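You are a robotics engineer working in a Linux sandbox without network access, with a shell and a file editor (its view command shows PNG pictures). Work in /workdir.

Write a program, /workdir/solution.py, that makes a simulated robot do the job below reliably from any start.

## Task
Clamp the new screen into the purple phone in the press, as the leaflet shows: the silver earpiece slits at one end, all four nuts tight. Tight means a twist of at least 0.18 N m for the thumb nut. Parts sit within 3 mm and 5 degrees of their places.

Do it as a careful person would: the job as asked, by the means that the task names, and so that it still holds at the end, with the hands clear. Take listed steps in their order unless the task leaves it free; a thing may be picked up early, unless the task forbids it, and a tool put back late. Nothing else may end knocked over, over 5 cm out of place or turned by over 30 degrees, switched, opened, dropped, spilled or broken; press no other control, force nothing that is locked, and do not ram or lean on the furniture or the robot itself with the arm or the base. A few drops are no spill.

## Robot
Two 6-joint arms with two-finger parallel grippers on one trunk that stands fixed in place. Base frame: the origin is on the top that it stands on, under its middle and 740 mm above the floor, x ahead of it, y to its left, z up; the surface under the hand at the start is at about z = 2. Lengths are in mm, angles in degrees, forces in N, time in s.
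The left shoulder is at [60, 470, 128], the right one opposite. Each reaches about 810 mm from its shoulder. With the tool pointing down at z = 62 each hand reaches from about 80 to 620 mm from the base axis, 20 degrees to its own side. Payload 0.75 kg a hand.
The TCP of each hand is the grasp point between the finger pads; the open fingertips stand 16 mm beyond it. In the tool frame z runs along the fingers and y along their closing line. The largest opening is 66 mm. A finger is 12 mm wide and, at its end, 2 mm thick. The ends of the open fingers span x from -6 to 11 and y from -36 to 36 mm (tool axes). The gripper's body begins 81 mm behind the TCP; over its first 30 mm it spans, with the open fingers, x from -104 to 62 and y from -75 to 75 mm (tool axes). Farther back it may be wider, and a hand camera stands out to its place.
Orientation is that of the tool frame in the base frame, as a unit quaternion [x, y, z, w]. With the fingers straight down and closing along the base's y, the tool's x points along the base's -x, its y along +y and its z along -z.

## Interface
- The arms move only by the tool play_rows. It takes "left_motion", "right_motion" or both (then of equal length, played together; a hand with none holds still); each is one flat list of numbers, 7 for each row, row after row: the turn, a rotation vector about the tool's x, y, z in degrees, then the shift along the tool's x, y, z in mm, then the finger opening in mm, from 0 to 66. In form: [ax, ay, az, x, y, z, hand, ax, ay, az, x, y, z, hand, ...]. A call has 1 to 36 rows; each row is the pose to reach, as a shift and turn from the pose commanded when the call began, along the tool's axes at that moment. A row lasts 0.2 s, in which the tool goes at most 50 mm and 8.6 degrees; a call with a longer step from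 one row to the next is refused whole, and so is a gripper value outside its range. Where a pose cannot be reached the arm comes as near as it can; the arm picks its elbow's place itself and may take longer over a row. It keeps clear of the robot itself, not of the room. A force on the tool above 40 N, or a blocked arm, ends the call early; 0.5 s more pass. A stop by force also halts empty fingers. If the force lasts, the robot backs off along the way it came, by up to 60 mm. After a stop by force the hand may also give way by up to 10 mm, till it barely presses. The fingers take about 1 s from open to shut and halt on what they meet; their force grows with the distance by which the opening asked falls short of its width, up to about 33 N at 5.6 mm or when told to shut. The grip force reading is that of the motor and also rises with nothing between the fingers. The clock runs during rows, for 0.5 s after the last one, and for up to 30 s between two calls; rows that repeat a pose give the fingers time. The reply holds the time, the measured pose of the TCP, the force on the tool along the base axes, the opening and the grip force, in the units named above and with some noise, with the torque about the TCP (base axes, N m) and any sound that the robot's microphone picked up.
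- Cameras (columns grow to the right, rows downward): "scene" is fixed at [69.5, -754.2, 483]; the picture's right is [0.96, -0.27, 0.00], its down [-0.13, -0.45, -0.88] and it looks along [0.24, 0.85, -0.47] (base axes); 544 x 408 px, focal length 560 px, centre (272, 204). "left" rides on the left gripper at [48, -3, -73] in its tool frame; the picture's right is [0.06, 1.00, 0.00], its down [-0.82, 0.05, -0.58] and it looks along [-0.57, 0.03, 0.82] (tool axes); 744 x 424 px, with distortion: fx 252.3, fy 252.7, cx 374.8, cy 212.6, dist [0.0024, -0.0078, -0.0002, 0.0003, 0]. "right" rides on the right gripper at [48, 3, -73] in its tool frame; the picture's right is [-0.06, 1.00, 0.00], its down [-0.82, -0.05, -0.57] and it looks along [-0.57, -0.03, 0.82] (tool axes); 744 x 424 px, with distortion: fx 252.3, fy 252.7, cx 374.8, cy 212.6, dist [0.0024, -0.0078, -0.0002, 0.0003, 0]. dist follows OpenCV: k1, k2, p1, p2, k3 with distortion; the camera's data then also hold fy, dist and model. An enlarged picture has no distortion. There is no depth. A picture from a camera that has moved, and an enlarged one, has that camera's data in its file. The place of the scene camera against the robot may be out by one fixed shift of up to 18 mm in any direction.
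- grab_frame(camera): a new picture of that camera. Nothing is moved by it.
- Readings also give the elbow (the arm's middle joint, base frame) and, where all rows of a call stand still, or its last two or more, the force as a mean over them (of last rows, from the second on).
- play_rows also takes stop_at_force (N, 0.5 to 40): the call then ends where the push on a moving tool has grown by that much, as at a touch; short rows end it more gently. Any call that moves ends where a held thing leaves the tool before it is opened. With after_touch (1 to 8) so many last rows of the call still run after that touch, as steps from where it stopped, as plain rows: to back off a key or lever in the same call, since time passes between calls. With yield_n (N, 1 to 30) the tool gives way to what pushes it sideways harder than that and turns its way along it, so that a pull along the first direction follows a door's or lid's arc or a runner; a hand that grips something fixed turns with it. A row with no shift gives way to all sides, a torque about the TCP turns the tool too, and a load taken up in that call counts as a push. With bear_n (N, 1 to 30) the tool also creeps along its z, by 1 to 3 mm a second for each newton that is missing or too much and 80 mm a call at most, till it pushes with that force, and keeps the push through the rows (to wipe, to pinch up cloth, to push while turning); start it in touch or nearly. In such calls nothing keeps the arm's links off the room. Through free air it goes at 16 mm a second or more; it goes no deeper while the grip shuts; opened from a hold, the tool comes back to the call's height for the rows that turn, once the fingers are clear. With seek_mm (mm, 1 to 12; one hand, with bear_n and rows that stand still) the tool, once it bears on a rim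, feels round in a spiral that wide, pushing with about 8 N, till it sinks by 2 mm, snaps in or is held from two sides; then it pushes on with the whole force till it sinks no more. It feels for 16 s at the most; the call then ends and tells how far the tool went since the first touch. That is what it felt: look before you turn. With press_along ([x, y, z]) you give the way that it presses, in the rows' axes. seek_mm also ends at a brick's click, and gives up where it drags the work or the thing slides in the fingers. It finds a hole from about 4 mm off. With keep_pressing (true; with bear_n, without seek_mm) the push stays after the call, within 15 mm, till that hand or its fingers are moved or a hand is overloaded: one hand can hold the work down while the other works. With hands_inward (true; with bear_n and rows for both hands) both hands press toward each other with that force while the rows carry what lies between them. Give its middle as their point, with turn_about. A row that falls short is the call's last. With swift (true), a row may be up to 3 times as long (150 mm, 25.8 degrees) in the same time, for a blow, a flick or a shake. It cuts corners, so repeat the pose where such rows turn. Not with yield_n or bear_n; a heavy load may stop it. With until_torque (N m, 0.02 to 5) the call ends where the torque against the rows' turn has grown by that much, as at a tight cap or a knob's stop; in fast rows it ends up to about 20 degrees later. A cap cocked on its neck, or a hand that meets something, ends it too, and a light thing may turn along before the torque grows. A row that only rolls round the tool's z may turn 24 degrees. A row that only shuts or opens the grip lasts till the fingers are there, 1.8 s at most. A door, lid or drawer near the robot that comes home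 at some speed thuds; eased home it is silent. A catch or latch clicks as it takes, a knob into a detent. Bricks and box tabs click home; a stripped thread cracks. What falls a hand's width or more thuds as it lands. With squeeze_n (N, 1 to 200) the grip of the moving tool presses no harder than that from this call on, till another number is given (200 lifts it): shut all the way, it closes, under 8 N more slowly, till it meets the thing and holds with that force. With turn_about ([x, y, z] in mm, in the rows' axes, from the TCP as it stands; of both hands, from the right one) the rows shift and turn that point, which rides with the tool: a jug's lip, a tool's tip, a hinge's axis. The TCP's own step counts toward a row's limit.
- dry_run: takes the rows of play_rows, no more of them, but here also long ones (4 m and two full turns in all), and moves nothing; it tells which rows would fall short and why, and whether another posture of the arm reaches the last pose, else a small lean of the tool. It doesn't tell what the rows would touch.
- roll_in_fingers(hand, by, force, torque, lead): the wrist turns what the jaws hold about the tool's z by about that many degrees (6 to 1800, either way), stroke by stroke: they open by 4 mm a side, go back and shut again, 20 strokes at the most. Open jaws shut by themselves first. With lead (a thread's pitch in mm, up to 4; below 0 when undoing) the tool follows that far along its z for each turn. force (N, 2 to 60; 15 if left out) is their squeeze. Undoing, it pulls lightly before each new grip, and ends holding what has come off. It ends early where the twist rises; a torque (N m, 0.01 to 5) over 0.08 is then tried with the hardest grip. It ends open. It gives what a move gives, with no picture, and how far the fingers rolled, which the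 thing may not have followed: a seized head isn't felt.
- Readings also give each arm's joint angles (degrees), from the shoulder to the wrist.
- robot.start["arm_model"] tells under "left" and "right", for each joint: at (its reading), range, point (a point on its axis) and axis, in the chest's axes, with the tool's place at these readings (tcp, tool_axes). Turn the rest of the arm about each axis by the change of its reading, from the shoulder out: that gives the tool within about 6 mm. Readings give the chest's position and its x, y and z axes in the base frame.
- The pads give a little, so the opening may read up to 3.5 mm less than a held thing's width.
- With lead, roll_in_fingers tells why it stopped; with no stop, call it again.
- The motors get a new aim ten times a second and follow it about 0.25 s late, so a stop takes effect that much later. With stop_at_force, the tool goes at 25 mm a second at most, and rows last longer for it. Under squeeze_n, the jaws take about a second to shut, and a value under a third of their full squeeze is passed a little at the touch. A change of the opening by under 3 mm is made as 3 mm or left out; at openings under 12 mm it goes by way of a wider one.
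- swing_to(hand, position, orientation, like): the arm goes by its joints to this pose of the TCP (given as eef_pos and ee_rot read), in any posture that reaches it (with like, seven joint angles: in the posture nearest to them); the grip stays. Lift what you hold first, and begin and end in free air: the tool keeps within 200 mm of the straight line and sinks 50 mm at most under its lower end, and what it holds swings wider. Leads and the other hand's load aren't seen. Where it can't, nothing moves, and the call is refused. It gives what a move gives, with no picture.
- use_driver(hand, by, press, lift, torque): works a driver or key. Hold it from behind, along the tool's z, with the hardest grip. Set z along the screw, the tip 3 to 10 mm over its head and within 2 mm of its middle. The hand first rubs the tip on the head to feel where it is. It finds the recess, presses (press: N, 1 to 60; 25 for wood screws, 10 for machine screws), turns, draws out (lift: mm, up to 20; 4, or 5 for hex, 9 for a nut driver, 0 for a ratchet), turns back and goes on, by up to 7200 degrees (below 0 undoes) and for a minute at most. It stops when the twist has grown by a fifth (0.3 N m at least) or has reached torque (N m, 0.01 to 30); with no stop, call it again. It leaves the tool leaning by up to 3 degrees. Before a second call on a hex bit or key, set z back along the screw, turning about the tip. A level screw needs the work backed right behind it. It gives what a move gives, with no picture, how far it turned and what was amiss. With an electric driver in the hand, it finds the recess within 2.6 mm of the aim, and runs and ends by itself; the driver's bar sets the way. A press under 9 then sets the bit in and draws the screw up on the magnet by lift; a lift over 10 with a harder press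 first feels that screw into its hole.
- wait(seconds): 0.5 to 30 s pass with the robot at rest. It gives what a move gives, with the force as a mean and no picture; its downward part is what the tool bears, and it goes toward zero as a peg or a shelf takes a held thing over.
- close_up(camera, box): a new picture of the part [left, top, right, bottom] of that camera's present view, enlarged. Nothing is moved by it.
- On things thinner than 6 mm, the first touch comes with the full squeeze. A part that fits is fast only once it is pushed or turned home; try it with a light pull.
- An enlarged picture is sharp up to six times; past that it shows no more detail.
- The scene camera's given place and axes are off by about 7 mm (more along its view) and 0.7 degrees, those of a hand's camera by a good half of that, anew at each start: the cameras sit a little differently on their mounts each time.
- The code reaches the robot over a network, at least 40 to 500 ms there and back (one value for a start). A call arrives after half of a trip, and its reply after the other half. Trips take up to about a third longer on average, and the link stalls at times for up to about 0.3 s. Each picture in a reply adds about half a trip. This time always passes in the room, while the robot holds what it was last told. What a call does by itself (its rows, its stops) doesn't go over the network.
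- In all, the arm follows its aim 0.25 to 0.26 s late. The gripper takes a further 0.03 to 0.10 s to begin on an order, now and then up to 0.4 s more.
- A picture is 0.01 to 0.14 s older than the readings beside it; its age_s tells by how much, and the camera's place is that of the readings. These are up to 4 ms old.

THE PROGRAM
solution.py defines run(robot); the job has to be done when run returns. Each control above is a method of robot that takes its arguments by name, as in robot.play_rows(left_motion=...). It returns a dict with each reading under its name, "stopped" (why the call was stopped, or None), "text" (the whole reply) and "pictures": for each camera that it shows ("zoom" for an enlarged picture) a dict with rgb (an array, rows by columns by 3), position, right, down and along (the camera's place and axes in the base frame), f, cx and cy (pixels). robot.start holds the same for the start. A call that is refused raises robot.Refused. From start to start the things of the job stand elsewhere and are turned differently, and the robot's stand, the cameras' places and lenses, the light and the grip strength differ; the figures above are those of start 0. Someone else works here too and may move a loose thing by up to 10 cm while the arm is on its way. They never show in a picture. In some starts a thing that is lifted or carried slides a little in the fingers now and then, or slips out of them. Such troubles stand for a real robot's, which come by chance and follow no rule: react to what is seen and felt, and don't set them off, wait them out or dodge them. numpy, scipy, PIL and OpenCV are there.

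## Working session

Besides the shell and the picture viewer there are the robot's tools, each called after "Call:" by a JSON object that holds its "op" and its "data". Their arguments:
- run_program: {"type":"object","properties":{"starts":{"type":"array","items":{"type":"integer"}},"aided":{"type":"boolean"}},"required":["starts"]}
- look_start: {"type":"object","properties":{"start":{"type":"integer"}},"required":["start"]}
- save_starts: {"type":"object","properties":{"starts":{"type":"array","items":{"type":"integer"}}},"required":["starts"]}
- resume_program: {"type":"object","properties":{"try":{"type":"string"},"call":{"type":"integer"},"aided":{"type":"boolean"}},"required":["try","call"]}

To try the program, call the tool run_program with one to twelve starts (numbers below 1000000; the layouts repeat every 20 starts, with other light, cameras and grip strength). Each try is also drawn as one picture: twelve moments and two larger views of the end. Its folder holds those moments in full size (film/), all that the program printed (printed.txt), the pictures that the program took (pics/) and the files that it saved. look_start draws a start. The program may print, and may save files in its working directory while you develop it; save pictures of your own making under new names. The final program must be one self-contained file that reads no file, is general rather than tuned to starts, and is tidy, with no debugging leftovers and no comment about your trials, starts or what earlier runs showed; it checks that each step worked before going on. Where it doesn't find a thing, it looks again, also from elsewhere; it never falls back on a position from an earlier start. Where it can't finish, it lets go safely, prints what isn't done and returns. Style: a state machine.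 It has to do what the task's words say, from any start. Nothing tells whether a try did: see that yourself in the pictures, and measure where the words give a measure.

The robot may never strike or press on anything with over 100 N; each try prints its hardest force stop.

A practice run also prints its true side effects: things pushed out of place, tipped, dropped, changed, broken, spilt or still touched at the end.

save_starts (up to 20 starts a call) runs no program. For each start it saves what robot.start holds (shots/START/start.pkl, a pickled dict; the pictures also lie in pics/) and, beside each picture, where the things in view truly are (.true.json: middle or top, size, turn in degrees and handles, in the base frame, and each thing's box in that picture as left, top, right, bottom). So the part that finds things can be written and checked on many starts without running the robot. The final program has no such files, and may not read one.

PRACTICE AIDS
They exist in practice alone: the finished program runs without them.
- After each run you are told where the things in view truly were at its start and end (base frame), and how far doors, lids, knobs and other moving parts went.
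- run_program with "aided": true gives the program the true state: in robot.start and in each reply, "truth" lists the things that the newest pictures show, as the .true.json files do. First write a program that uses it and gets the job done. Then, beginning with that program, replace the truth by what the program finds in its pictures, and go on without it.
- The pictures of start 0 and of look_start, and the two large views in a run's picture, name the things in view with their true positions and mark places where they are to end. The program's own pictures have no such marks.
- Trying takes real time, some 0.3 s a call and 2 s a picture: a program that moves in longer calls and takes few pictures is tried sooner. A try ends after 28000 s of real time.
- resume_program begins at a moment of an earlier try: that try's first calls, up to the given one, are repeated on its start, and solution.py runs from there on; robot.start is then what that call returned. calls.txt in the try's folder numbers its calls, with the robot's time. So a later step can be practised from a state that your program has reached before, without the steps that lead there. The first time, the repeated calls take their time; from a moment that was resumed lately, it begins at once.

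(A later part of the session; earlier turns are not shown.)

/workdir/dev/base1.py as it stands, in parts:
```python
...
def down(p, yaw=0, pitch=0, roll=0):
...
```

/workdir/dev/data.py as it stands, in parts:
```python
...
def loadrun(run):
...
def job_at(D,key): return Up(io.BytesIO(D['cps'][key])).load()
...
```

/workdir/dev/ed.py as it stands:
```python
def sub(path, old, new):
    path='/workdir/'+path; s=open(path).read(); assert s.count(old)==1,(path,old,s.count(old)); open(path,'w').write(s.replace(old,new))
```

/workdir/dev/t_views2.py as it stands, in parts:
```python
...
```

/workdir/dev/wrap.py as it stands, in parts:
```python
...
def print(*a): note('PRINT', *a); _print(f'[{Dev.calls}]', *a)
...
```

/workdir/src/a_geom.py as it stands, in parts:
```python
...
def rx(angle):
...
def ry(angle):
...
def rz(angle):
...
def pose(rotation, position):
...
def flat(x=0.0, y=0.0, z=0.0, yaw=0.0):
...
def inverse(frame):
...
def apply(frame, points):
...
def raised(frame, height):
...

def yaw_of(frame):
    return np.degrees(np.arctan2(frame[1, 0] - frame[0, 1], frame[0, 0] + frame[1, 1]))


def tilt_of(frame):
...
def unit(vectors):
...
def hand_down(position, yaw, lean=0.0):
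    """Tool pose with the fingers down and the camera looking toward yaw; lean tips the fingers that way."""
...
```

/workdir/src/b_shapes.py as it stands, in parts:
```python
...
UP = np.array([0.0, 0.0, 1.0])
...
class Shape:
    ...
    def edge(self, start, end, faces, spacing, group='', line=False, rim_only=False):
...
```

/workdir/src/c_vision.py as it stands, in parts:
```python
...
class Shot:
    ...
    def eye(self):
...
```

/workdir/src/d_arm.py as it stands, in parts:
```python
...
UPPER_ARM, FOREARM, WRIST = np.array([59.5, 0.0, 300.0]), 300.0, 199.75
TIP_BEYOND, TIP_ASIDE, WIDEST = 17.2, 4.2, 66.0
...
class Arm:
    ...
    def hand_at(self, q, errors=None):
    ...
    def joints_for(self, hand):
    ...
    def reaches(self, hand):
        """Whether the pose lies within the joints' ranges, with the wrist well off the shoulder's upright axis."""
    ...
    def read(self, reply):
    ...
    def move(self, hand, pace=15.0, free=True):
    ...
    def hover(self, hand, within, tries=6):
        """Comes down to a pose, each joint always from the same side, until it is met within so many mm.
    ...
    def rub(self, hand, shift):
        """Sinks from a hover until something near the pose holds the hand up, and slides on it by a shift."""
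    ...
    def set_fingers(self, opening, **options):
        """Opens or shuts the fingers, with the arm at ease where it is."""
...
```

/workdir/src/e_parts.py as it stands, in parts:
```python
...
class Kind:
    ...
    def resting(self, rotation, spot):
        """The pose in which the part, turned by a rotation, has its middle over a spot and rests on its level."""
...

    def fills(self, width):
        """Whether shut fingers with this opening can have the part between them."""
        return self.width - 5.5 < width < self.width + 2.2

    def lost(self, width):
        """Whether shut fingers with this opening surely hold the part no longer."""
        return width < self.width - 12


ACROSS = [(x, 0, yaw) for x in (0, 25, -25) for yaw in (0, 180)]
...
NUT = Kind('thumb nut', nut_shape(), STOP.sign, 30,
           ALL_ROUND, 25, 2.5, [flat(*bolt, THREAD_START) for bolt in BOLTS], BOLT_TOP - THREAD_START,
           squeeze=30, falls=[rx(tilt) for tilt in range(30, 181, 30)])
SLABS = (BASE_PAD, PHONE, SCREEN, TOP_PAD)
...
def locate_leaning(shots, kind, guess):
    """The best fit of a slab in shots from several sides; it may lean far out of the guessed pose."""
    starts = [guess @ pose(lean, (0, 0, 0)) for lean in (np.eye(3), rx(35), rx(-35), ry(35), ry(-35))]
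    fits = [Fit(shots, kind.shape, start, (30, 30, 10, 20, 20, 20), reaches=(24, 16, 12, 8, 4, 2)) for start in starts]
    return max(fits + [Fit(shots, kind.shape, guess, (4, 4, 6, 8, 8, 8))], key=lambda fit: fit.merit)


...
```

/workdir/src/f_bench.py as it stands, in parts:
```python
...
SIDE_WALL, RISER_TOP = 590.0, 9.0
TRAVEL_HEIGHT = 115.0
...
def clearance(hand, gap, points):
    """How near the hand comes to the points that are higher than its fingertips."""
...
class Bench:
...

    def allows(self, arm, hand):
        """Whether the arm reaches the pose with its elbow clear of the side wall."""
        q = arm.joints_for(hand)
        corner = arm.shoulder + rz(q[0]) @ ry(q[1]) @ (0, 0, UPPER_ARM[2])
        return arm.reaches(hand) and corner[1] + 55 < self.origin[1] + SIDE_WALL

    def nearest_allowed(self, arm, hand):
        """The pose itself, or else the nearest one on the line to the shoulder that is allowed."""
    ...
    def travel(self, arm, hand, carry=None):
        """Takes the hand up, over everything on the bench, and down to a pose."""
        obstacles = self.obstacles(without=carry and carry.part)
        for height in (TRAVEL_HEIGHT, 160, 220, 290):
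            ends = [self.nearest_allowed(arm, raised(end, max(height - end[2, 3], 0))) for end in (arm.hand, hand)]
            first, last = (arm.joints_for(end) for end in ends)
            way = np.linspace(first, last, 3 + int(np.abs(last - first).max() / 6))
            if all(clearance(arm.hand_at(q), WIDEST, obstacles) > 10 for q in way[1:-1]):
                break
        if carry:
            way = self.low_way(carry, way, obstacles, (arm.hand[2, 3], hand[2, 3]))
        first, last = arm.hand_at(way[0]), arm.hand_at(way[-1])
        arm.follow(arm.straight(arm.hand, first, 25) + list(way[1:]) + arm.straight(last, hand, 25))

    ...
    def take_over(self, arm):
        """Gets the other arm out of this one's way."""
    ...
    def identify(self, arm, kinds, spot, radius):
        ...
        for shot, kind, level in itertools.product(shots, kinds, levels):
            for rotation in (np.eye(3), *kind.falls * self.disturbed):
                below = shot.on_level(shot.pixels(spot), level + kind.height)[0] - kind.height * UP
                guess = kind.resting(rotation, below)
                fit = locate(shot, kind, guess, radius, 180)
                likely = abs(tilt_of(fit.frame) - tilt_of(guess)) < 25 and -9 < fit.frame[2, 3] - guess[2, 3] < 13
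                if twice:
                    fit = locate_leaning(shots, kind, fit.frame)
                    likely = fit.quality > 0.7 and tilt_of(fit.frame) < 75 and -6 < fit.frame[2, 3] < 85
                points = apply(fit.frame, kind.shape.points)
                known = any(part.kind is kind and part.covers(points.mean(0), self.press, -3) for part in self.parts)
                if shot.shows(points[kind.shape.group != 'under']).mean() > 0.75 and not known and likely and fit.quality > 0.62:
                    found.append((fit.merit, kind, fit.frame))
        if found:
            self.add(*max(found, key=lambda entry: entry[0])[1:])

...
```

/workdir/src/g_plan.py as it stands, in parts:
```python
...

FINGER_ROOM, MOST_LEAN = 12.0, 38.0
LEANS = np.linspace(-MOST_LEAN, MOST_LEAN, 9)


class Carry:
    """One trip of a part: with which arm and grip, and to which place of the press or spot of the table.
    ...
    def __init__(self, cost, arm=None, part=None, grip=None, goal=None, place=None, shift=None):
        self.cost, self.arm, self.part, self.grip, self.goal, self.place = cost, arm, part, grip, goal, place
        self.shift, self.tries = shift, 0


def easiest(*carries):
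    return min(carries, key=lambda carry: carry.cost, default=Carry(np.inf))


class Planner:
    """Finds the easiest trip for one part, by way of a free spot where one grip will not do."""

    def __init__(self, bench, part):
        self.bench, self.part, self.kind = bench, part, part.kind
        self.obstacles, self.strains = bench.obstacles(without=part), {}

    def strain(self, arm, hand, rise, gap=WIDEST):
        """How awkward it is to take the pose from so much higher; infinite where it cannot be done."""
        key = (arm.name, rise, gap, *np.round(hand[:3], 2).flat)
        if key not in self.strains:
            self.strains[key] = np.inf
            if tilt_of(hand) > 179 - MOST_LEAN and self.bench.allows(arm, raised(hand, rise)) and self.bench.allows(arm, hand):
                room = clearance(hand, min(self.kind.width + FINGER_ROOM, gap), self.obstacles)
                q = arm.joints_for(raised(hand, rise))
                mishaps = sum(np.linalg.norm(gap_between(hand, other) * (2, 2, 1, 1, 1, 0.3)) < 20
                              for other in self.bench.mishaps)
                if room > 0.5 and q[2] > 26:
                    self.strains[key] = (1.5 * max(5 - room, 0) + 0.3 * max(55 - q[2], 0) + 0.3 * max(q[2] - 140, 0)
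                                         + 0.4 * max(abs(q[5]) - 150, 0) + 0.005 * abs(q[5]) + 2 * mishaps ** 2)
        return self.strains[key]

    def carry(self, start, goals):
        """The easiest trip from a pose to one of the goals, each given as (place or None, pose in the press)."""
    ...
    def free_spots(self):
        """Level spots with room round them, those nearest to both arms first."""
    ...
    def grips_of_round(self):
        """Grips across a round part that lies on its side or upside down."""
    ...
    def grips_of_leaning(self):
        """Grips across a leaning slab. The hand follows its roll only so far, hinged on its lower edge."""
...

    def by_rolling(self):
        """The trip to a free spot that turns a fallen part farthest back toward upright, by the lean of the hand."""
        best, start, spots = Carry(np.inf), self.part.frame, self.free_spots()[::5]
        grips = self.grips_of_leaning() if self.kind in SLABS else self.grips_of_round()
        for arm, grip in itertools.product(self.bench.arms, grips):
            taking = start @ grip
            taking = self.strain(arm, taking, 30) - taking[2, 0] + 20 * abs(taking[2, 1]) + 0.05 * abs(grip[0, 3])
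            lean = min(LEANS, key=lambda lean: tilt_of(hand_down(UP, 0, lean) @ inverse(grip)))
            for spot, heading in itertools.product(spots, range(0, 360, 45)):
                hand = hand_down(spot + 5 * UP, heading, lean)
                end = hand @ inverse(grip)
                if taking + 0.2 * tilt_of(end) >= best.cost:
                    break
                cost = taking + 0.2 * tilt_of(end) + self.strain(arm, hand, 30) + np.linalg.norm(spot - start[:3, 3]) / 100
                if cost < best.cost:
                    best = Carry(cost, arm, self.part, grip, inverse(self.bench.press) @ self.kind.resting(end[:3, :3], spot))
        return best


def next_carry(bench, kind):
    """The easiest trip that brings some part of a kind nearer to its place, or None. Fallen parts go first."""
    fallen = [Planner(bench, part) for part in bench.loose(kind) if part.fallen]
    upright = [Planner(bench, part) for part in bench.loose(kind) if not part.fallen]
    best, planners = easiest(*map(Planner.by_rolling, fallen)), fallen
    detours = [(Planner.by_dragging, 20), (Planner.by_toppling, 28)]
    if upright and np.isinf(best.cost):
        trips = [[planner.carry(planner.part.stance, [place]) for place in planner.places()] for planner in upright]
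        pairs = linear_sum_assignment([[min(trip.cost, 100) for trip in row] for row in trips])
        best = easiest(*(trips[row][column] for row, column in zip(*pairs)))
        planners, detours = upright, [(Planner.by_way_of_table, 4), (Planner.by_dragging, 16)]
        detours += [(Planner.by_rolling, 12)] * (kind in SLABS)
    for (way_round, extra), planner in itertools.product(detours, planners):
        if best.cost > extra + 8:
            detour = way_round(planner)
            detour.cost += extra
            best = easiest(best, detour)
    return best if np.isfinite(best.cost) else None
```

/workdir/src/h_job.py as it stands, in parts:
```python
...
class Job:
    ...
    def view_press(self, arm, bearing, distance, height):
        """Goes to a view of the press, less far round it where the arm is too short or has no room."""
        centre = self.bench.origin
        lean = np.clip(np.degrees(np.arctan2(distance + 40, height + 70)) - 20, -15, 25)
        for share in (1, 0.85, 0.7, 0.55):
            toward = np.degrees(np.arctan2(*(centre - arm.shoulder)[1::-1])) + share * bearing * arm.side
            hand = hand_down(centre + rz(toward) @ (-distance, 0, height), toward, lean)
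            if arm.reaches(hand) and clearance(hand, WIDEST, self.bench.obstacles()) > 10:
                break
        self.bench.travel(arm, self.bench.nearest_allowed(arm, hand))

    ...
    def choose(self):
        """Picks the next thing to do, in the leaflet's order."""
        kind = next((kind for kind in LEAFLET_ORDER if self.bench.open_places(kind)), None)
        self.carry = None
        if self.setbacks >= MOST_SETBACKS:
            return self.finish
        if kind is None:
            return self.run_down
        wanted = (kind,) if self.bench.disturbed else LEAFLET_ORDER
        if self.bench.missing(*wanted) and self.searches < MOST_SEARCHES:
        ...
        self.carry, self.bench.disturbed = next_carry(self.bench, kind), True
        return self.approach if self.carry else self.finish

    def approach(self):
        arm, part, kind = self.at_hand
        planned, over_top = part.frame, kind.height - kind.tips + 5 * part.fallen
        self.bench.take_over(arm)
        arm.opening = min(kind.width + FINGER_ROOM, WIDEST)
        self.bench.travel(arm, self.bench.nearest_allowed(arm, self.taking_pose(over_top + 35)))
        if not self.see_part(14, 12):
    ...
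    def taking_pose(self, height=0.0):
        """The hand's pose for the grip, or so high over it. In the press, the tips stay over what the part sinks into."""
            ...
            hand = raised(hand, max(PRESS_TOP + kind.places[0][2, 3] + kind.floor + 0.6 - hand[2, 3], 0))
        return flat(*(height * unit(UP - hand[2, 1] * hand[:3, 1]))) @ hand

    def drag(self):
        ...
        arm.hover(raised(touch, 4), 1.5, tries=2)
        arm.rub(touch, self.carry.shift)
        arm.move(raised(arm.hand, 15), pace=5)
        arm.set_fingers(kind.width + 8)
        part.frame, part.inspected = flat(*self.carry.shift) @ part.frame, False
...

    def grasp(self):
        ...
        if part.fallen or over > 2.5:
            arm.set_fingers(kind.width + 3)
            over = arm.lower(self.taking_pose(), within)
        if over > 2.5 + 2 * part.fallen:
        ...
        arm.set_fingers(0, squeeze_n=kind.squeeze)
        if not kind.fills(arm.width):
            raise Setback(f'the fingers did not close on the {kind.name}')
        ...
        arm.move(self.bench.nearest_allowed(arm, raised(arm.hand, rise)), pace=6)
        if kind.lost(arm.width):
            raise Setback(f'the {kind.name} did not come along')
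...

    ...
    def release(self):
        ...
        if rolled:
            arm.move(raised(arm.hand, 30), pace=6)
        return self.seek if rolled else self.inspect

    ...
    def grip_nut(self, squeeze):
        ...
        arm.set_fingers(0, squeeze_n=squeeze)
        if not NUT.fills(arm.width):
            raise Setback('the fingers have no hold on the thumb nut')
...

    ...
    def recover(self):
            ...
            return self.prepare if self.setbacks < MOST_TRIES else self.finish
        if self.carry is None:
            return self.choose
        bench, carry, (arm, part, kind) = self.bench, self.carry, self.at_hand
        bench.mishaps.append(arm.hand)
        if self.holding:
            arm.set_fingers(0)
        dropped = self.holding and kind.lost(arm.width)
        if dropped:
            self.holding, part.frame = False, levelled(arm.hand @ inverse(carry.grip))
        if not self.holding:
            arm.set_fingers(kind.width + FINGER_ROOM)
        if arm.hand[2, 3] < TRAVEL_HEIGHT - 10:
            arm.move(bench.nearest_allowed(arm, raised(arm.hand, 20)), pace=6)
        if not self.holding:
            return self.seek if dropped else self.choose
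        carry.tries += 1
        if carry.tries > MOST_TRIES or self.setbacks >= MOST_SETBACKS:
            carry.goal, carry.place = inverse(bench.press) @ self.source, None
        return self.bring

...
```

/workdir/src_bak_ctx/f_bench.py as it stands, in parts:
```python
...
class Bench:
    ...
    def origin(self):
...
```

```bash
cd /workdir/dev; (python3 t_plan.py 0 1 2 3 4 5 6 7 8 9 > /tmp/p1.txt &  python3 t_plan.py 10 11 12 13 14 15 16 17 18 19 > /tmp/p2.txt; wait); cat /tmp/p1.txt /tmp/p2.txt | cut -c1-200
```

```text
0 [250.  30.] | l1 l1 l5/4 l11/30 | l5/4 | l3/4 | r6/4 | r2 | r3/4 | r1 r1 l1 l2 | r3/4 l4/10 l6/20 7
1 [200.  30.] | l1 l2 l4 l6/4 | l5/4 | l3/4 | r2 | r2 | r2 | l1 l2 l2 l4/10 | r1 r2 l3/4 9
2 [250.  30.] | l1 l1 l4 l4/4 | l5/4 | l3/4 | r2 | r2 | r3/4 | l1 l2 l2 | r1 r1 l4/10 r6/20 6
3 [250. 130.] | l1 l2 l6 l8/30 | l5/4 | l4/4 | l2 | r10S(-160,-220) l3/4 | l10/20 | l1 l1 l2 l3/4 | l3/10 l4/10 r5/20 14
4 [200.  80.] | r1 l1 l4 l7 | l5/4 | l3/4 | l2 | r10/20 | r5/10 | l1 l1 l2 l4/10 | r1 l3/4 r3/4 8
5 [250.  30.] | l1 l2 l4 l5/4 | l5/4 | l3/4 | r2 | r2 | r3 | l1 l1 l2 l2 | r1 l1 r2 8
6 [250.  80.] | l1 l2 l8/30 l9/10 | l5/4 | l4/4 | l4/4 | r5/10 | l6/10 | l1 l1 l2 l2 | r2 l2/4 r5/20 8
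7 [200. 130.] | l1 l2 l4 l9/30 | l5/4 | l10/4 | l2 | r10/20 | l5/10 | l1 l2 l4/4 r4/10 | l2 l2 l5/10 9
8 [250.  30.] | l1 l1 l5/4 l11/30 | l5/4 | l3/4 | r2 | r2 | r3/4 | l1 l2 l2 l5 | l4/10 r4/10 r4/10 7
9 [250.  30.] | l1 l1 l4 l5/4 | l5/4 | l3/4 | r4 | r2 | r3 | l1 l1 l2 l3/10 | r2 r2/4 l4/10 8
10 [200.  80.] | r1 l1 l3 l5/4 | l5/4 | l3/4 | l2 | r4/10 | r5/10 | l1 r1 l2 l3/4 | r1 l1 r6/10 8
11 [250. 130.] | l1 l1 l4 l7 | l5/4 | l3/4 | l2 | r10/4S(-160,-40) l3 | l7/20 | l1 l1 l1 l2 | l1 l5/10 r5/20 12
12 [200.  30.] | l1 l1 l4 l7/4 | l5/4 | l3/4 | r2 | r2 | r2 | l1 l2 l3/4 l4/10 | r1 r2 l4/10 7
13 [200.  30.] | l1 l1 l4 l4 | l7/4 | l3/4 | r2 | r2 | r2 | l1 l1 l2 l3/4 | r2 r3/4 r3/10 9
14 [250. 130.] | l1 l3 l3/4 l8/30 | l5/4 | l3/4 | l2 | r10/4S(-160,-40) l3 | l10/20 | l1 l2 l2 l4/10 | l3/4 l3/4 l5/20 14
15 [200.  80.] | l1 l2 l10 r11/4 | l5/4 | l3/4 | l2 | r4/10 | r5/10 | l1 l2 l4/10 l7/20 | l1 r1 l3/4 8
16 [300.  30.] | l1 l1 l5/4 l6/10 | l5/4 | l3/4 | r3/4 | r6/4 | r4/10 | l1 l1 l1 l4/10 | r1 l5/20 r6/20 6
17 [300.  80.] | l1 l2 l3 l4 | l5/4 | l3/4 | l8/4 | r8/10 | l6/20 | l1 l1 l2 l2 | l3/4 l5/20 r5/20 6
18 [250. 130.] | l1 l1 l3 l8/4 | l5/4 | l3/4 | l2 | r12/20 | l2 | l1 l2 l4/10 l4/10 | l2 l2/4 r5/20 7
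19 [200.  30.] | l1 l2/4 l4 l4 | l5/4 | l3/4 | r2 | r2 | r2 | l1 r1 l4/10 l4/10 | r1 l3/4 r3/4 9
```

```bash
cd /workdir/dev; python3 - <<'EOF'
from ed import sub
sub('src/h_job.py', """        \"\"\"Goes to a view of the press, less far round it where the arm is too short or has no room.\"\"\"
""", """        \"\"\"Goes to a view of the press; less far round it, or else nearer, where the arm has no reach or room.\"\"\"
""")
sub('src/h_job.py', """            hand = hand_down(centre + rz(toward) @ (-distance, 0, height), toward, lean)
""", """            hand = hand_down(centre + rz(toward) @ (-distance * (1 if bearing else share), 0, height), toward, lean)
""")
sub('src/f_bench.py', """    def allows(self, arm, hand):
        \"\"\"Whether the arm reaches the pose with its elbow clear of the side wall.\"\"\"
        q = arm.joints_for(hand)
        corner = arm.shoulder + rz(q[0]) @ ry(q[1]) @ (0, 0, UPPER_ARM[2])
        return arm.reaches(hand) and corner[1] + 55 < self.origin[1] + SIDE_WALL
""", """    def allows(self, arm, hand):
        \"\"\"Whether the arm reaches the pose with its elbow clear of the side wall.\"\"\"
        q = arm.joints_for(hand)
        corner = arm.shoulder + rz(q[0]) @ ry(q[1]) @ (0, 0, UPPER_ARM[2])
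        return arm.reaches(hand) and corner[1] + 55 < self.origin[1] + SIDE_WALL
""")
sub('src/f_bench.py', """            if all(clearance(arm.hand_at(q), WIDEST, obstacles) > 10 for q in way[1:-1]):
""", """            if all(self.allows(arm, step) and clearance(step, WIDEST, obstacles) > 10 for step in map(arm.hand_at, way[1:-1])):
""")
EOF
python3 t_views2.py; time python3 t_views.py 40
```

```text
250 60 | -0/150 0/155 55/150 125/70 -0/60 -55/140 -125/70 | -0/150 -0/215 55/150 69/70 -0/60 -55/140 -66/71
200 30 | 0/150 0/125 47/150 125/70 0/60 -55/140 -125/70 | -0/150 -0/215 38/150 106/70 -0/60 -55/140 -87/70
200 80 | -0/150 -0/123 55/150 125/70 -0/60 -55/140 -125/70 | -0/150 -0/215 30/150 69/70 0/60 -55/140 -63/72
200 130 | 0/150 -0/136 55/150 125/70 0/60 -55/140 -125/70 | -0/150 -0/215 30/150 43/89 0/60 -55/140 -35/103
250 30 | 0/150 0/125 55/150 125/70 0/60 -55/140 -125/70 | -0/150 -0/215 55/150 88/70 -0/60 -55/140 -69/70
250 80 | 0/150 0/155 55/150 125/70 0/60 -55/140 -125/70 | -0/150 -0/215 55/150 69/70 -0/60 -55/140 -51/80
250 130 | 0/150 0/183 55/150 125/70 -0/60 -55/140 -125/70 | -0/150 -0/215 55/150 35/103 -0/60 -55/140 -26/128
300 30 | 0/150 0/155 55/150 106/70 0/60 -55/140 -106/70 | -0/150 -0/215 55/150 69/70 0/60 -55/140 -69/70
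300 80 | 0/150 0/185 55/150 125/70 0/60 -55/140 -125/70 | -0/150 -0/215 55/150 51/80 -0/60 -55/140 -43/89
300 130 | 0/150 0/183 55/150 125/70 0/60 -55/140 -125/70 | -0/150 -0/215 55/150 26/128 -0/60 -55/140 -26/128
200 30 {}
200 80 {}
200 130 {}
250 30 {}
250 80 {}
250 130 {}
300 30 {}
300 80 {}
300 130 {}
real	3m17.042s
user	3m15.829s
sys	0m0.057s
```

```bash
cd /workdir; cp -r src src_bak_046pre; cat dev/t_steep.py; cat src/c_vision.py | sed -n 75,194p; cat exp/until.py; cat dev/t_drop.py
```

```text
from data import *
CASES={'044_start73':(68,28,27),'044_start74':(63,33,30),'044_start77':(39,24,55),'044_start79':(22,24,42),'044_start80':(63,31,29),'044_start81':(66,34,28)}
def pairs(D,kind):
    S=D['shots']; out=[]
    for a,b in zip(S,S[1:]):
        if a['state'][1] in('seek','survey') and all(any(f[0]==kind.name for f in r['fits']) for r in (a,b)) and b['call']-a['call']<=3 and np.linalg.norm(a['camera'][:3,3]-b['camera'][:3,3])>60 and not(out and out[-1][1] is a): out.append((a,b))
    return out
if __name__=='__main__':
  ims=[]; k=BASE_PAD
  for run,truth in CASES.items():
    D=loadrun(run); key=[k for k in sorted(D['cps']) if k[1]=='choose'][-1]; b=job_at(D,key).bench
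    recs=pairs(D,k)[-1]; shots=[getshot(r) for r in recs]
    for s in shots: s.solids=PRESS.solids_at(b.press)
    mid=apply(b.press,(truth[0],truth[1],truth[2]-18)); fits=[]
    for roll in range(-90,91,10):
        F=pose(rz(-90)@rx(roll),mid)@flat(z=-k.height/2)
        fits.append(Fit(shots,k.shape,F,(10,10,10,6,6,6),reaches=(16,12,8,4,2)))
    fits.sort(key=lambda f:-f.merit)
    print(run,truth,[( (apply(inverse(b.press)@f.frame,(0,0,2.15))+(0,0,18)).round(),round(tilt_of(f.frame)),f.count,round(f.quality,2)) for f in fits[:3]])
    for p in b.loose(k):
        f=Fit(shots,k.shape,p.frame,(.01,)*6,reaches=(2,)); print('   had',(apply(inverse(b.press)@f.frame,(0,0,2.15))+(0,0,18)).round(),round(tilt_of(f.frame)),f.count,round(f.quality,2))
    for s in shots: ims.append(cv2.resize(drawn(s,[(k.shape,fits[0].frame)]),(496,283)))
  cv2.imwrite('/workdir/tmp/a.png',np.vstack([np.hstack(ims[k:k+4]) for k in range(0,len(ims),4)])[:,:,::-1])
    for normals, offsets in solids:
        room, rate = offsets - start @ normals.T, sight @ normals.T
        reach = room / np.where(np.abs(rate) < 1e-9, 1e-9, rate)
        enter = np.where(rate < 0, reach, 0).max(1).clip(0)
        leave = np.where(rate >= 0, reach, 1).min(1).clip(None, 1)
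        result |= enter < leave
    return result


class Trace:
    """The edge points of a shape that a shot should show when the shape has a given pose."""

    def __init__(self, shot, shape, frame):
        eye = apply(inverse(frame), shot.eye)
        keep = shape.visible_from(eye)
        keep[keep] = shot.shows(apply(frame, shape.points[keep]))
        self.shot, self.points, self.line = shot, shape.points[keep], shape.line[keep]
        self.group, self.tint = shape.group[keep], shape.tint
        self.pixels = shot.pixels(apply(frame, self.points))
        along = unit(shot.pixels(apply(frame, self.points + 0.05 * shape.tangents[keep])) - self.pixels)
        self.normals = np.c_[along[:, 1], -along[:, 0]]

    def search(self, reach):
        """Looks across each edge point for the nearest clear edge or bright line."""
        count = len(self.points)
        self.offset, self.found = np.zeros(count), np.zeros(count, bool)
        if not count:
            return self
        steps = np.arange(-reach - 3, reach + 4)
        along = np.c_[-self.normals[:, 1], self.normals[:, 0]]
        across = self.pixels[:, None] + self.normals[:, None] * steps[:, None]
        profile = sum(self.shot.colours(across + side * along[:, None]) for side in (-1.5, 0, 1.5)) / 3
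        grey = profile.mean(2)
        response = np.where(self.line[:, None], 2 * grey[:, 2:-2] - grey[:, :-4] - grey[:, 4:],
                            np.linalg.norm(profile[:, 1:-3] - profile[:, 3:-1], axis=2)).clip(0)
        if self.tint:
            response *= self.tint(profile[:, 4:], profile[:, :-4]) | (self.group != 'top')[:, None]
        before, here, after = response[:, :-2], response[:, 1:-1], response[:, 2:]
        steps = steps[3:-3]
        merit = here / (here + 2 * EDGE_CONTRAST) * np.exp(-0.5 * (steps / (0.9 * reach)) ** 2)
        best = np.argmax(merit * ((here >= before) & (here >= after)), 1)
        a, b, c = (values[np.arange(count), best] for values in (before, here, after))
        self.offset = steps[best] + np.clip(0.5 * (a - c) / np.minimum(a - 2 * b + c, -1e-6), -1, 1)
        self.found = (b > 0.5 * EDGE_CONTRAST) & (b >= a) & (b >= c)
        return self

    def equations(self, frame):
        """Misfit in pixels of each found edge, and its change with a step of the frame."""
        shot, normals = self.shot, self.normals[self.found]
        arms = self.points[self.found] @ frame[:3, :3].T
        local = apply(inverse(shot.camera), arms + frame[:3, 3])
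        depth = np.maximum(local[:, 2:], 1.0)
        ideal = local[:, :2] / depth
        misfit = ((shot.f * ideal + shot.centre - self.pixels[self.found]) * normals).sum(1) - self.offset[self.found]
        slope = np.c_[normals, -(normals * ideal).sum(1)] * shot.f / depth @ shot.camera[:3, :3].T
        return misfit, np.c_[np.radians(np.cross(arms, slope)), slope]


class Fit:
    """A shape's pose refined on the edges in some shots; spread tells how far off the guess may be."""

    def __init__(self, shots, shape, guess, spread, start=None, reaches=(8, 4, 2)):
        self.frame = guess if start is None else start
        prior = np.diag(1 / np.asarray(spread, float) ** 2)
        for reach in reaches:
            traces = [Trace(shot, shape, self.frame).search(reach) for shot in shots]
            for sweep in range(4):
                misfit, slopes = (np.concatenate(part) for part in zip(*(t.equations(self.frame) for t in traces)))
                weight = 1 / (1 + (misfit / max(reach / (1.5 + sweep), 0.5)) ** 2) ** 2
                self.information = slopes.T @ (weight[:, None] * slopes)
                pull = slopes.T @ (weight * misfit) + prior @ gap_between(self.frame, guess)
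                self.frame = nudged(self.frame, -np.linalg.solve(self.information + prior, pull))
        traces = [Trace(shot, shape, self.frame).search(2) for shot in shots]
        self.good = np.concatenate([t.found & (np.abs(t.offset) < 1.0) for t in traces])
        self.group = np.concatenate([t.group for t in traces])
        self.count = int(self.good.sum())
        self.quality = self.count / max(len(self.good), 12)
        self.merit = self.count * self.quality
        self.spread = np.sqrt(np.diag(np.linalg.inv(self.information + prior)))

    def share(self, group):
        chosen = self.group == group
        return self.good[chosen].sum() / max(chosen.sum(), 1)


def match(shot, shape, guesses, radius, grain):
    """Slides each guessed pose level, by up to radius in steps of grain, to where its edges show best.

    Returns (score, pose) for each guess, the best first.
    """
    middle = apply(guesses[0], shape.middle)
    span = int(np.ceil(radius / grain))
    half = int(1.3 * shape.radius / grain) + span + 4
    view, known = shot.from_above(middle, half, grain)
    known = cv2.erode(known.astype(np.uint8), np.ones((3, 3), np.uint8))
    du, dv = (cv2.Sobel(view, cv2.CV_32F, *order) / 4 for order in ((1, 0), (0, 1)))
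    uu, vv, uv = (du * du).sum(2), (dv * dv).sum(2), (du * dv).sum(2)
    slopes = np.dstack([uu - vv, 2 * uv]) * (known / (uu + vv + EDGE_CONTRAST ** 2))[..., None]
    slopes, known = (np.lib.stride_tricks.sliding_window_view(a, (2 * span + 1,) * 2, (0, 1)) for a in (slopes, known))

    def on_level(points):
        sight = points - shot.eye
        return (shot.eye + sight * ((middle[2] - shot.eye[2]) / sight[:, 2:]))[:, :2]

    results = []
    for guess in guesses:
        keep = shape.visible_from(apply(inverse(guess), shot.eye)) & ~shape.line
        keep[keep] = ~hidden(apply(guess, shape.points[keep]), shot.eye, shot.solids)
        spots = on_level(apply(guess, shape.points[keep]))
        along = unit(on_level(apply(guess, shape.points[keep] + 0.05 * shape.tangents[keep])) - spots)
        column, row = (np.round((spots - middle[:2]) / grain).astype(int) + half - span).clip(0, 2 * (half - span)).T
        doubled = np.c_[along[:, 1] ** 2 - along[:, 0] ** 2, -2 * along[:, 0] * along[:, 1]].astype(np.float32)
        votes = np.einsum('nk,nkij->nij', doubled, slopes[row, column]).clip(0)
        scores = (votes ** 2).sum(0) / (0.7 * known[row, column].sum(0) + 0.3 * len(row) + 1)
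        best = np.unravel_index(np.argmax(scores), scores.shape)
        stretch = (apply(guess, shape.middle)[2] - shot.eye[2]) / (middle[2] - shot.eye[2])
        results.append((scores[best], flat(*((np.array(best[::-1]) - span) * grain * stretch)) @ guess))
    return sorted(results, key=lambda result: -result[0])


class Until: kind = None; first = None
def STOP_AT(job, name):
    if Until.kind is None: Until.kind, Until.first = job.carry.part.kind, Dev.calls
    return name == 'choose' and not job.bench.open_places(Until.kind) or Dev.calls > Until.first + 220
from t_plan import *
from scipy.optimize import linprog
def support(B,part):
    pts=[B.obstacles(without=part)]
    g=np.array([(x,y,0) for x in np.linspace(-64,64,33) for y in np.linspace(-99,99,50)]); pts.append(apply(B.press,g))
    for x,y in BOLTS: pts.append(apply(B.press,[(x,y,BOLT_TOP)]))
    for p in B.parts:
        if p is not part and p.kind in SLABS:
            pts.append(apply(p.frame_in(B.press),[(x,y,p.kind.height) for x in range(-58,59,4) for y in range(-27,28,4)]))
    P=np.concatenate(pts); return P[P[:,2]<75]
def rest(B,part,xy,yaw,P):
    k=part.kind; L,W=k.shape.points[:,0].max(),k.shape.points[:,1].max()
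    F=flat(*xy,0,yaw); loc=apply(inverse(F),P); sx=sy=1
    for it in range(4):
        inside=(np.abs(loc[:,0])<L*sx)&(np.abs(loc[:,1])<W*sy)
        Q=np.r_[loc[inside],[(a*L*sx,b*W*sy,2) for a in(-1,1) for b in(-1,1)]]
        r=linprog([0,0,1],A_ub=-np.c_[Q[:,:2],np.ones(len(Q))],b_ub=-Q[:,2],bounds=[(None,None)]*3).x
        sx=0.5*sx+0.5/np.hypot(1,r[0]); sy=0.5*sy+0.5/np.hypot(1,r[1])
    z=unit(np.array([-r[0],-r[1],1])); x=unit(np.array([1,0,r[0]])); return F@pose(np.c_[x,np.cross(z,x),z],(0,0,r[2]))
def cases(s,n0,seed=1):
    rng=np.random.default_rng(100*seed+s); B=setup(s)
    for p in B.parts:
        if p.kind in (BASE_PAD,SCREEN):
            B.risers.append(apply(flat(*p.frame[:2,3],RISER_TOP,yaw_of(p.frame)),[(x,y,0) for x in range(-60,61,6) for y in range(-24,25,6)]))
    for i,p in enumerate(B.loose(STOP)): p.place,p.frame=i,STOP.places[i]
    for k in SLABS:
        n=n0 if k in (BASE_PAD,SCREEN) else 0
        p=B.loose(k)[0]; src=p.frame; P=support(B,p)
        for i in range(n):
            t=rng.uniform(0.05,1); xy=src[:2,3]*(1-t)+t*B.press[:2,3]+rng.normal(0,7,2)
            yaw=yaw_of(src)+t*wrapped(-90-yaw_of(src),k.period)+rng.normal(0,6)
            p.frame=rest(B,p,xy,yaw,P); yield B,p
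        p.place,p.frame=0,k.places[0]
if __name__=='__main__':
    for s in map(int,sys.argv[2:]):
        for B,p in cases(s,int(sys.argv[1])):
            t=time.time(); c=next_carry(B,p.kind); rel=inverse(B.press)@p.frame
            how='NONE' if c is None else 'drag' if c.shift is not None else 'direct' if c.place is not None else 'table'
            print(s,p.kind.name.replace(' ','_'),how,'tilt',round(tilt_of(p.frame)),'roll',round(np.degrees(np.arcsin(p.frame[2,1]))),'at',rel[:3,3].round(),'yaw',round(yaw_of(rel)),'cost',c and round(c.cost),'t',round(time.time()-t),flush=True)
```

```bash
cd /workdir; sed -n 22,89p src/b_shapes.py; cd dev; time python3 t_steep.py | cut -c1-220
```

```text
class Shape:
    """Edge points, each with the normals of its two faces, and convex solids.

    tint, if given, tests the colours just inside and just outside the edges of the top face.
    """

    def __init__(self, middle=(0, 0, 0), tint=None):
        self.middle, self.tint = np.array(middle, float), tint
        self.points, self.tangents, self.faces = np.zeros((0, 3)), np.zeros((0, 3)), np.zeros((0, 2, 3))
        self.line, self.rim_only, self.group = np.zeros(0, bool), np.zeros(0, bool), np.zeros(0, 'U8')
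        self.solids = []

    def edge(self, start, end, faces, spacing, group='', line=False, rim_only=False):
        start, end = np.array(start, float), np.array(end, float)
        count = max(1, int(np.linalg.norm(end - start) / spacing))
        shares = (np.arange(count) + 0.5) / count
        self.points = np.r_[self.points, start + shares[:, None] * (end - start)]
        self.tangents = np.r_[self.tangents, [unit(end - start)] * count]
        self.faces = np.r_[self.faces, [faces] * count]
        self.line = np.r_[self.line, [line] * count]
        self.rim_only = np.r_[self.rim_only, [rim_only] * count]
        self.group = np.r_[self.group, [group] * count]
        return self

    def ring(self, outline, height, spacing, kind='top', group=''):
        """Edges round an outline: a prism's 'top' or 'foot', a 'mark' on it or 'under' it, or a drawn 'line'."""
        for a, b in zip(outline, np.roll(outline, -1, 0)):
            if np.linalg.norm(b - a) > 0.01:
                side = unit(np.array([b[1] - a[1], a[0] - b[0], 0]))
                faces = {'top': (UP, side), 'foot': (-UP, side), 'under': (-UP, -UP)}.get(kind, (UP, UP))
                self.edge((*a, height), (*b, height), faces, spacing, group or kind, line=kind == 'line')
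        return self

    def walls(self, outline, bottom, top, spacing, group='wall'):
        """The upright edges of a prism, which count where they are its outline in the picture."""
        sides = np.roll(outline, -1, 0) - outline
        normals = unit(np.c_[sides[:, 1], -sides[:, 0], 0 * sides[:, 0]])
        for corner, faces in zip(outline, zip(np.roll(normals, 1, 0), normals)):
            self.edge((*corner, bottom), (*corner, top), faces, spacing, group, rim_only=True)
        return self

    def solid(self, outline, bottom, top):
        sides = np.roll(outline, -1, 0) - outline
        normals = unit(np.c_[sides[:, 1], -sides[:, 0], 0 * sides[:, 0]])
        offsets = (normals[:, :2] * outline).sum(1)
        self.solids.append((np.r_[normals, [UP, -UP]], np.r_[offsets, top, -bottom] - 0.05))
        return self

    def prism(self, outline, bottom, top, spacing):
        return self.ring(outline, top, spacing).ring(outline, bottom, spacing, 'foot').solid(outline, bottom, top)

    @property
    def radius(self):
        return np.linalg.norm(self.points - self.middle, axis=1).max()

    def visible_from(self, eye):
        facing = np.einsum('nfk,nk->nf', self.faces, unit(eye - self.points))
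        seen = np.where(self.rim_only, facing[:, 0] * facing[:, 1] < 0, facing.max(1) > 0.08)
        seen[seen] = ~hidden(self.points[seen], eye, self.solids)
        return seen

    def solids_at(self, frame, margin=0.0):
        turned = [(normals @ frame[:3, :3].T, offsets) for normals, offsets in self.solids]
        return [(normals, offsets + normals @ frame[:3, 3] + margin) for normals, offsets in turned]


044_start73 (68, 28, 27) [(array([64., 28., 29.]), 65, 177, 0.94), (array([62., 27., 28.]), 61, 167, 0.91), (array([62., 27., 28.]), 61, 167, 0.91)]
   had [55. 22. 30.] 66 25 0.15
044_start74 (63, 33, 30) [(array([63., 34., 23.]), 66, 174, 0.98), (array([60., 34., 24.]), 61, 171, 0.99), (array([60., 34., 25.]), 61, 170, 0.99)]
   had [60. 34. 22.] 61 171 0.99
044_start77 (39, 24, 55) [(array([41., 24., 58.]), 80, 178, 0.76), (array([41., 24., 58.]), 80, 178, 0.76), (array([42., 26., 55.]), 80, 178, 0.76)]
044_start79 (22, 24, 42) [(array([22., 24., 42.]), 50, 208, 0.98), (array([23., 23., 41.]), 45, 202, 0.94), (array([23., 23., 41.]), 45, 202, 0.94)]
   had [23. 23. 41.] 45 202 0.94
044_start80 (63, 31, 29) [(array([64., 31., 24.]), 65, 203, 0.95), (array([63., 31., 21.]), 60, 190, 0.92), (array([63., 31., 21.]), 60, 190, 0.91)]
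   had [63. 31. 21.] 60 189 0.91
044_start81 (66, 34, 28) [(array([63., 33., 28.]), 53, 180, 0.92), (array([63., 33., 28.]), 53, 180, 0.92), (array([63., 33., 28.]), 53, 180, 0.92)]
   had [65. 34. 29.] 58 191 0.95
real	0m3.916s
user	0m3.636s
sys	0m0.166s
```

```bash
cd /workdir/dev; python3 - <<'EOF'
from ed import sub
sub('src/a_geom.py', """def yaw_of(frame):""", """def withdrawn(hand, distance):
    \"\"\"A hand's pose moved upward, but square to the line along which its fingers close.\"\"\"
    return flat(*(distance * unit(UP - hand[2, 1] * hand[:3, 1]))) @ hand


def yaw_of(frame):""")
sub('src/e_parts.py', """
    def fills(self, width):
        \"\"\"Whether shut fingers with this opening can have the part between them.\"\"\"
        return self.width - 5.5 < width < self.width + 2.2

    def lost(self, width):
        \"\"\"Whether shut fingers with this opening surely hold the part no longer.\"\"\"
        return width < self.width - 12
""", "")
sub('src/e_parts.py', """    starts = [guess @ pose(lean, (0, 0, 0)) for lean in (np.eye(3), rx(35), rx(-35), ry(35), ry(-35))]
""", """    leans = [rx(roll) for roll in (0, 35, -35, 55, -55, 75, -75)] + [ry(35), ry(-35)]
    starts = [guess @ pose(lean, (0, 0, 0)) for lean in leans]
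""")
sub('src/f_bench.py', "tilt_of(fit.frame) < 75 and", "tilt_of(fit.frame) < 95 and")
sub('src/f_bench.py', """        for height in (TRAVEL_HEIGHT, 160, 220, 290):
""", """        for height in (160, 220, 290) if carry and carry.part.fallen else (TRAVEL_HEIGHT, 160, 220, 290):
""")
sub('src/g_plan.py', """FINGER_ROOM, MOST_LEAN = 12.0, 38.0
LEANS = np.linspace(-MOST_LEAN, MOST_LEAN, 9)
""", """FINGER_ROOM, PINCH_GAP, PINCH_DEPTH = 12.0, 28.0, 16.0

# How far the hand may lean any way, and how far purely sideways; how it is held to set a fallen part down.
MOST_LEAN, MOST_ROLL = 38.0, 48.0
LEANS = np.linspace(-MOST_LEAN, MOST_LEAN, 9)
LEANING_HANDS = [hand_down(5 * UP, 0, lean) for lean in LEANS]
ROLLED_HANDS = [hand_down(35 * UP, 0) @ pose(rx(roll), (0, 0, 0)) for roll in (MOST_LEAN, -MOST_LEAN)]
""")
sub('src/g_plan.py', """        self.shift, self.tries = shift, 0

""", """        self.shift, self.tries = shift, 0

    @property
    def pinches(self):
        \"\"\"Whether the fingers take a slab by its faces rather than by its edges.\"\"\"
        return self.part.kind in SLABS and self.shift is None and abs(self.grip[2, 1]) > 0.9

    @property
    def width(self):
        return self.part.kind.height if self.pinches else self.part.kind.width

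    @property
    def gap(self):
        \"\"\"The fingers' opening on their way to the part and back.\"\"\"
        return PINCH_GAP if self.pinches else min(self.width + FINGER_ROOM, WIDEST)

    def fills(self, opening):
        \"\"\"Whether shut fingers with this opening can have the part between them.\"\"\"
        return max(self.width - 5.5, 0.4) < opening < self.width + 2.2

    def lost(self, opening):
        \"\"\"Whether shut fingers with this opening surely hold the part no longer.\"\"\"
        return opening < max(self.width - 12, 0.4)

""")
sub('src/g_plan.py', """            if tilt_of(hand) > 179 - MOST_LEAN and self.bench.allows(arm, raised(hand, rise)) and self.bench.allows(arm, hand):
""", """            tips_lowest = tilt_of(hand) > 179 - (MOST_ROLL if abs(hand[2, 0]) < 0.01 else MOST_LEAN)
            if tips_lowest and self.bench.allows(arm, raised(hand, rise)) and self.bench.allows(arm, hand):
""")
s=open('/workdir/src/g_plan.py').read()
old=s[s.index("    def by_rolling(self):"):s.index("def next_carry")]
sub('src/g_plan.py', old, """    def grips_of_steep(self):
        \"\"\"Pinches on the faces of a steep slab, at its upper edge.\"\"\"
        start = self.part.frame
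        slope = rz(np.degrees(np.arctan2(start[1, 2], start[0, 2]))) @ ry(max(tilt_of(start) - 90, -MOST_ROLL))
        upper = np.sign(start[2, 1]) * (self.kind.width / 2 - PINCH_DEPTH)
        return [inverse(start) @ pose(slope, spot) @ hand_down(0 * UP, yaw) @ flat(x=-3)
                for spot in apply(start, [(x, upper, self.kind.height / 2) for x in range(-50, 51, 5)]) for yaw in (90, -90)]

    def grips_of_fallen(self):
        if self.kind not in SLABS:
            return self.grips_of_round()
        roll = np.degrees(np.arcsin(abs(self.part.frame[2, 1])))
        return self.grips_of_leaning() * int(roll < 44) + self.grips_of_steep() * int(roll > 34)

    def by_rolling(self):
        \"\"\"The trip to a free spot that turns a fallen part farthest back toward upright, by the lean of the hand.\"\"\"
        best, start, spots = Carry(np.inf), self.part.frame, self.free_spots()[::5]
        for arm, grip in itertools.product(self.bench.arms, self.grips_of_fallen()):
            trip, hand = Carry(0, arm, self.part, grip), start @ grip
            attitude = min(ROLLED_HANDS if trip.pinches else LEANING_HANDS, key=lambda end: tilt_of(end @ inverse(grip)))
            end = attitude @ inverse(grip)
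            taking = (self.strain(arm, hand, 30, trip.gap) - hand[2, 0] + 0.05 * abs(grip[0, 3])
                      + 20 * abs(hand[2, 1]) * (not trip.pinches) + 0.2 * tilt_of(end))
            for spot, heading in itertools.product(spots, range(0, 360, 45)):
                if taking >= best.cost:
                    break
                cost = taking + self.strain(arm, flat(*spot, heading) @ attitude, 30) + np.linalg.norm(spot - start[:3, 3]) / 100
                if cost < best.cost:
                    goal = self.kind.resting(rz(heading) @ end[:3, :3], spot)
                    if np.isfinite(self.strain(arm, goal @ grip, 30)):
                        best = Carry(cost, arm, self.part, grip, inverse(self.bench.press) @ goal)
        return best


""")
sub('src/g_plan.py', "detours = [(Planner.by_dragging, 20), (Planner.by_toppling, 28)]", "detours = [(Planner.by_dragging, 24), (Planner.by_toppling, 30)]")

sub('src/h_job.py', """        return self.approach if self.carry else self.finish

    def approach(self):
        arm, part, kind = self.at_hand
        planned, over_top = part.frame, kind.height - kind.tips + 5 * part.fallen
        self.bench.take_over(arm)
        arm.opening = min(kind.width + FINGER_ROOM, WIDEST)
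""", """        if self.carry is None:
            return self.finish
        return self.straddle if self.carry.pinches else self.approach

    def straddle(self):
        \"\"\"Brings the open fingers over the upper edge of a steep slab, which the camera then sees edge on.\"\"\"
        arm = self.carry.arm
        self.bench.take_over(arm)
        arm.opening = self.carry.gap
        self.bench.travel(arm, self.bench.nearest_allowed(arm, self.taking_pose(PINCH_DEPTH + 25)))
        arm.hover(self.taking_pose(PINCH_DEPTH + 8), 1.5, tries=3)
        return self.grasp

    def approach(self):
        arm, part, kind = self.at_hand
        planned, over_top = part.frame, kind.height - kind.tips + 5 * part.fallen
        self.bench.take_over(arm)
        arm.opening = self.carry.gap
""")
sub('src/h_job.py', "        return flat(*(height * unit(UP - hand[2, 1] * hand[:3, 1]))) @ hand\n", "        return withdrawn(hand, height)\n")
sub('src/h_job.py', """        arm.rub(touch, self.carry.shift)
""", """        arm.rub(touch, self.carry.shift)
        self.bench.mishaps += [touch] * part.fallen
""")
sub('src/h_job.py', """            arm.set_fingers(kind.width + 3)
""", """            arm.set_fingers(max(self.carry.width + 3, 16))
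""")
sub('src/h_job.py', "        if not kind.fills(arm.width):", "        if not self.carry.fills(arm.width):")
sub('src/h_job.py', "        if kind.lost(arm.width):", "        if self.carry.lost(arm.width):")
sub('src/h_job.py', "        if not NUT.fills(arm.width):", "        if not self.carry.fills(arm.width):")
sub('src/h_job.py', "self.holding and kind.lost(arm.width)", "self.holding and carry.lost(arm.width)")
sub('src/h_job.py', "            arm.set_fingers(kind.width + FINGER_ROOM)\n", "            arm.set_fingers(carry.gap)\n")
sub('src/h_job.py', "            arm.move(bench.nearest_allowed(arm, raised(arm.hand, 20)), pace=6)\n", "            arm.move(bench.nearest_allowed(arm, withdrawn(arm.hand, 20)), pace=6)\n")
sub('src/h_job.py', "            return self.seek if dropped else self.choose", "            return self.seek if dropped or part.fallen else self.choose")
sub('src/h_job.py', "            arm.move(raised(arm.hand, 30), pace=6)\n", "            arm.move(withdrawn(arm.hand, 30), pace=6)\n")
sub('src/h_job.py', "bench, carry, (arm, part, kind) = self.bench, self.carry, self.at_hand", "bench, carry, (arm, part, _) = self.bench, self.carry, self.at_hand")
EOF
grep -n "^UP\|fallen" ../src/*.py | cut -c1-170; grep -h -A3 "held thing left" ../runs/045_start9[3]/notes.txt | grep fingers | head -3
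```

```text
../src/b_shapes.py:5:UP = np.array([0.0, 0.0, 1.0])
../src/d_arm.py:5:UPPER_ARM, FOREARM, WRIST = np.array([59.5, 0.0, 300.0]), 300.0, 199.75
../src/e_parts.py:194:    def fallen(self):
../src/f_bench.py:110:        for height in (160, 220, 290) if carry and carry.part.fallen else (TRAVEL_HEIGHT, 160, 220, 290):
../src/g_plan.py:7:# How far the hand may lean any way, and how far purely sideways; how it is held to set a fallen part down.
../src/g_plan.py:131:        """The drag that tips a fallen part over toward its underside."""
../src/g_plan.py:178:    def grips_of_fallen(self):
../src/g_plan.py:185:        """The trip to a free spot that turns a fallen part farthest back toward upright, by the lean of the hand."""
../src/g_plan.py:187:        for arm, grip in itertools.product(self.bench.arms, self.grips_of_fallen()):
../src/g_plan.py:206:    fallen = [Planner(bench, part) for part in bench.loose(kind) if part.fallen]
../src/g_plan.py:207:    upright = [Planner(bench, part) for part in bench.loose(kind) if not part.fallen]
../src/g_plan.py:208:    best, planners = easiest(*map(Planner.by_rolling, fallen)), fallen
../src/h_job.py:157:        planned, over_top = part.frame, kind.height - kind.tips + 5 * part.fallen
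../src/h_job.py:203:        self.bench.mishaps += [touch] * part.fallen
../src/h_job.py:215:        if part.fallen or over > 2.5:
../src/h_job.py:218:        if over > 2.5 + 2 * part.fallen:
../src/h_job.py:331:        rolled, self.holding, part.frame = part.fallen, False, arm.hand @ inverse(self.carry.grip)
../src/h_job.py:478:            return self.seek if dropped or part.fallen else self.choose
[196 400]   fingers (0,) {} w 7.1 grip 0.0
[197 402]   fingers (71.0,) {} w 66.0 grip 0.1
[272 558]   fingers (0,) {} w 22.3 grip 0.1
```

```bash
cd /workdir/dev; cat > t_pinch.py <<'EOF'
from data import *
import time
for run in sys.argv[1:]:
    D=loadrun(run); keys=[k for k in sorted(D['cps']) if k[1]=='choose']
    seen=0
    for key in keys:
        j=job_at(D,key); b=j.bench
        f=[p for p in b.parts if p.place is None and p.kind in SLABS and p.fallen]
        if not f: continue
        p=f[0]; t=time.time(); c=next_carry(b,p.kind); rel=inverse(b.press)@p.frame
        msg='NONE' if c is None else f"{c.arm.name} cost {c.cost:.0f} " + ('drag' if c.shift is not None else ('pinch' if c.pinches else 'edges')+f" x {c.grip[0,3]:.0f} hand tilt {180-tilt_of(p.frame@c.grip):.0f} end tilt {tilt_of(c.goal):.0f} at {c.goal[:3,3].round()}")
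        print(run,key,p.kind.name,rel[:3,3].round(),'tilt',round(tilt_of(p.frame)),'roll',round(np.degrees(np.arcsin(p.frame[2,1]))),'->',msg,round(time.time()-t),'s',flush=True)
        seen+=1
        if seen>=3: break
EOF
(python3 t_pinch.py 044_start73 044_start74 044_start75 > /tmp/p1.txt & python3 t_pinch.py 044_start79 044_start80 044_start81 042_start63 > /tmp/p2.txt; wait); cat /tmp/p1.txt /tmp/p2.txt
```

```text
044_start73 (195, 'choose') base pad [62. 28. 11.] tilt 65 roll 65 -> left cost 30 drag 1 s
044_start73 (208, 'choose') base pad [53. 23. 12.] tilt 66 roll 66 -> NONE 1 s
044_start74 (268, 'choose') base pad [58. 34.  3.] tilt 61 roll -61 -> NONE 1 s
044_start75 (254, 'choose') base pad [14. 86.  9.] tilt 23 roll 1 -> left cost 30 drag 3 s
044_start75 (268, 'choose') base pad [15. 86.  9.] tilt 24 roll 1 -> left cost 30 drag 4 s
044_start75 (276, 'choose') base pad [11. 78.  9.] tilt 18 roll 18 -> left cost 31 drag 2 s
044_start79 (224, 'choose') base pad [25. 23. 21.] tilt 45 roll -45 -> NONE 1 s
044_start80 (253, 'choose') base pad [61. 31.  2.] tilt 60 roll -60 -> NONE 1 s
044_start81 (213, 'choose') base pad [60. 35. 13.] tilt 66 roll -66 -> left cost 32 drag 1 s
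044_start81 (230, 'choose') base pad [50. 35. 13.] tilt 69 roll -69 -> left cost 30 drag 1 s
044_start81 (264, 'choose') base pad [63. 34. 10.] tilt 58 roll 58 -> NONE 1 s
042_start63 (273, 'choose') screen [ 75. -46.  -3.] tilt 23 roll -23 -> left cost 13 edges x -43 hand tilt 19 end tilt 4 at [-160.   19.  -16.] 5 s
```

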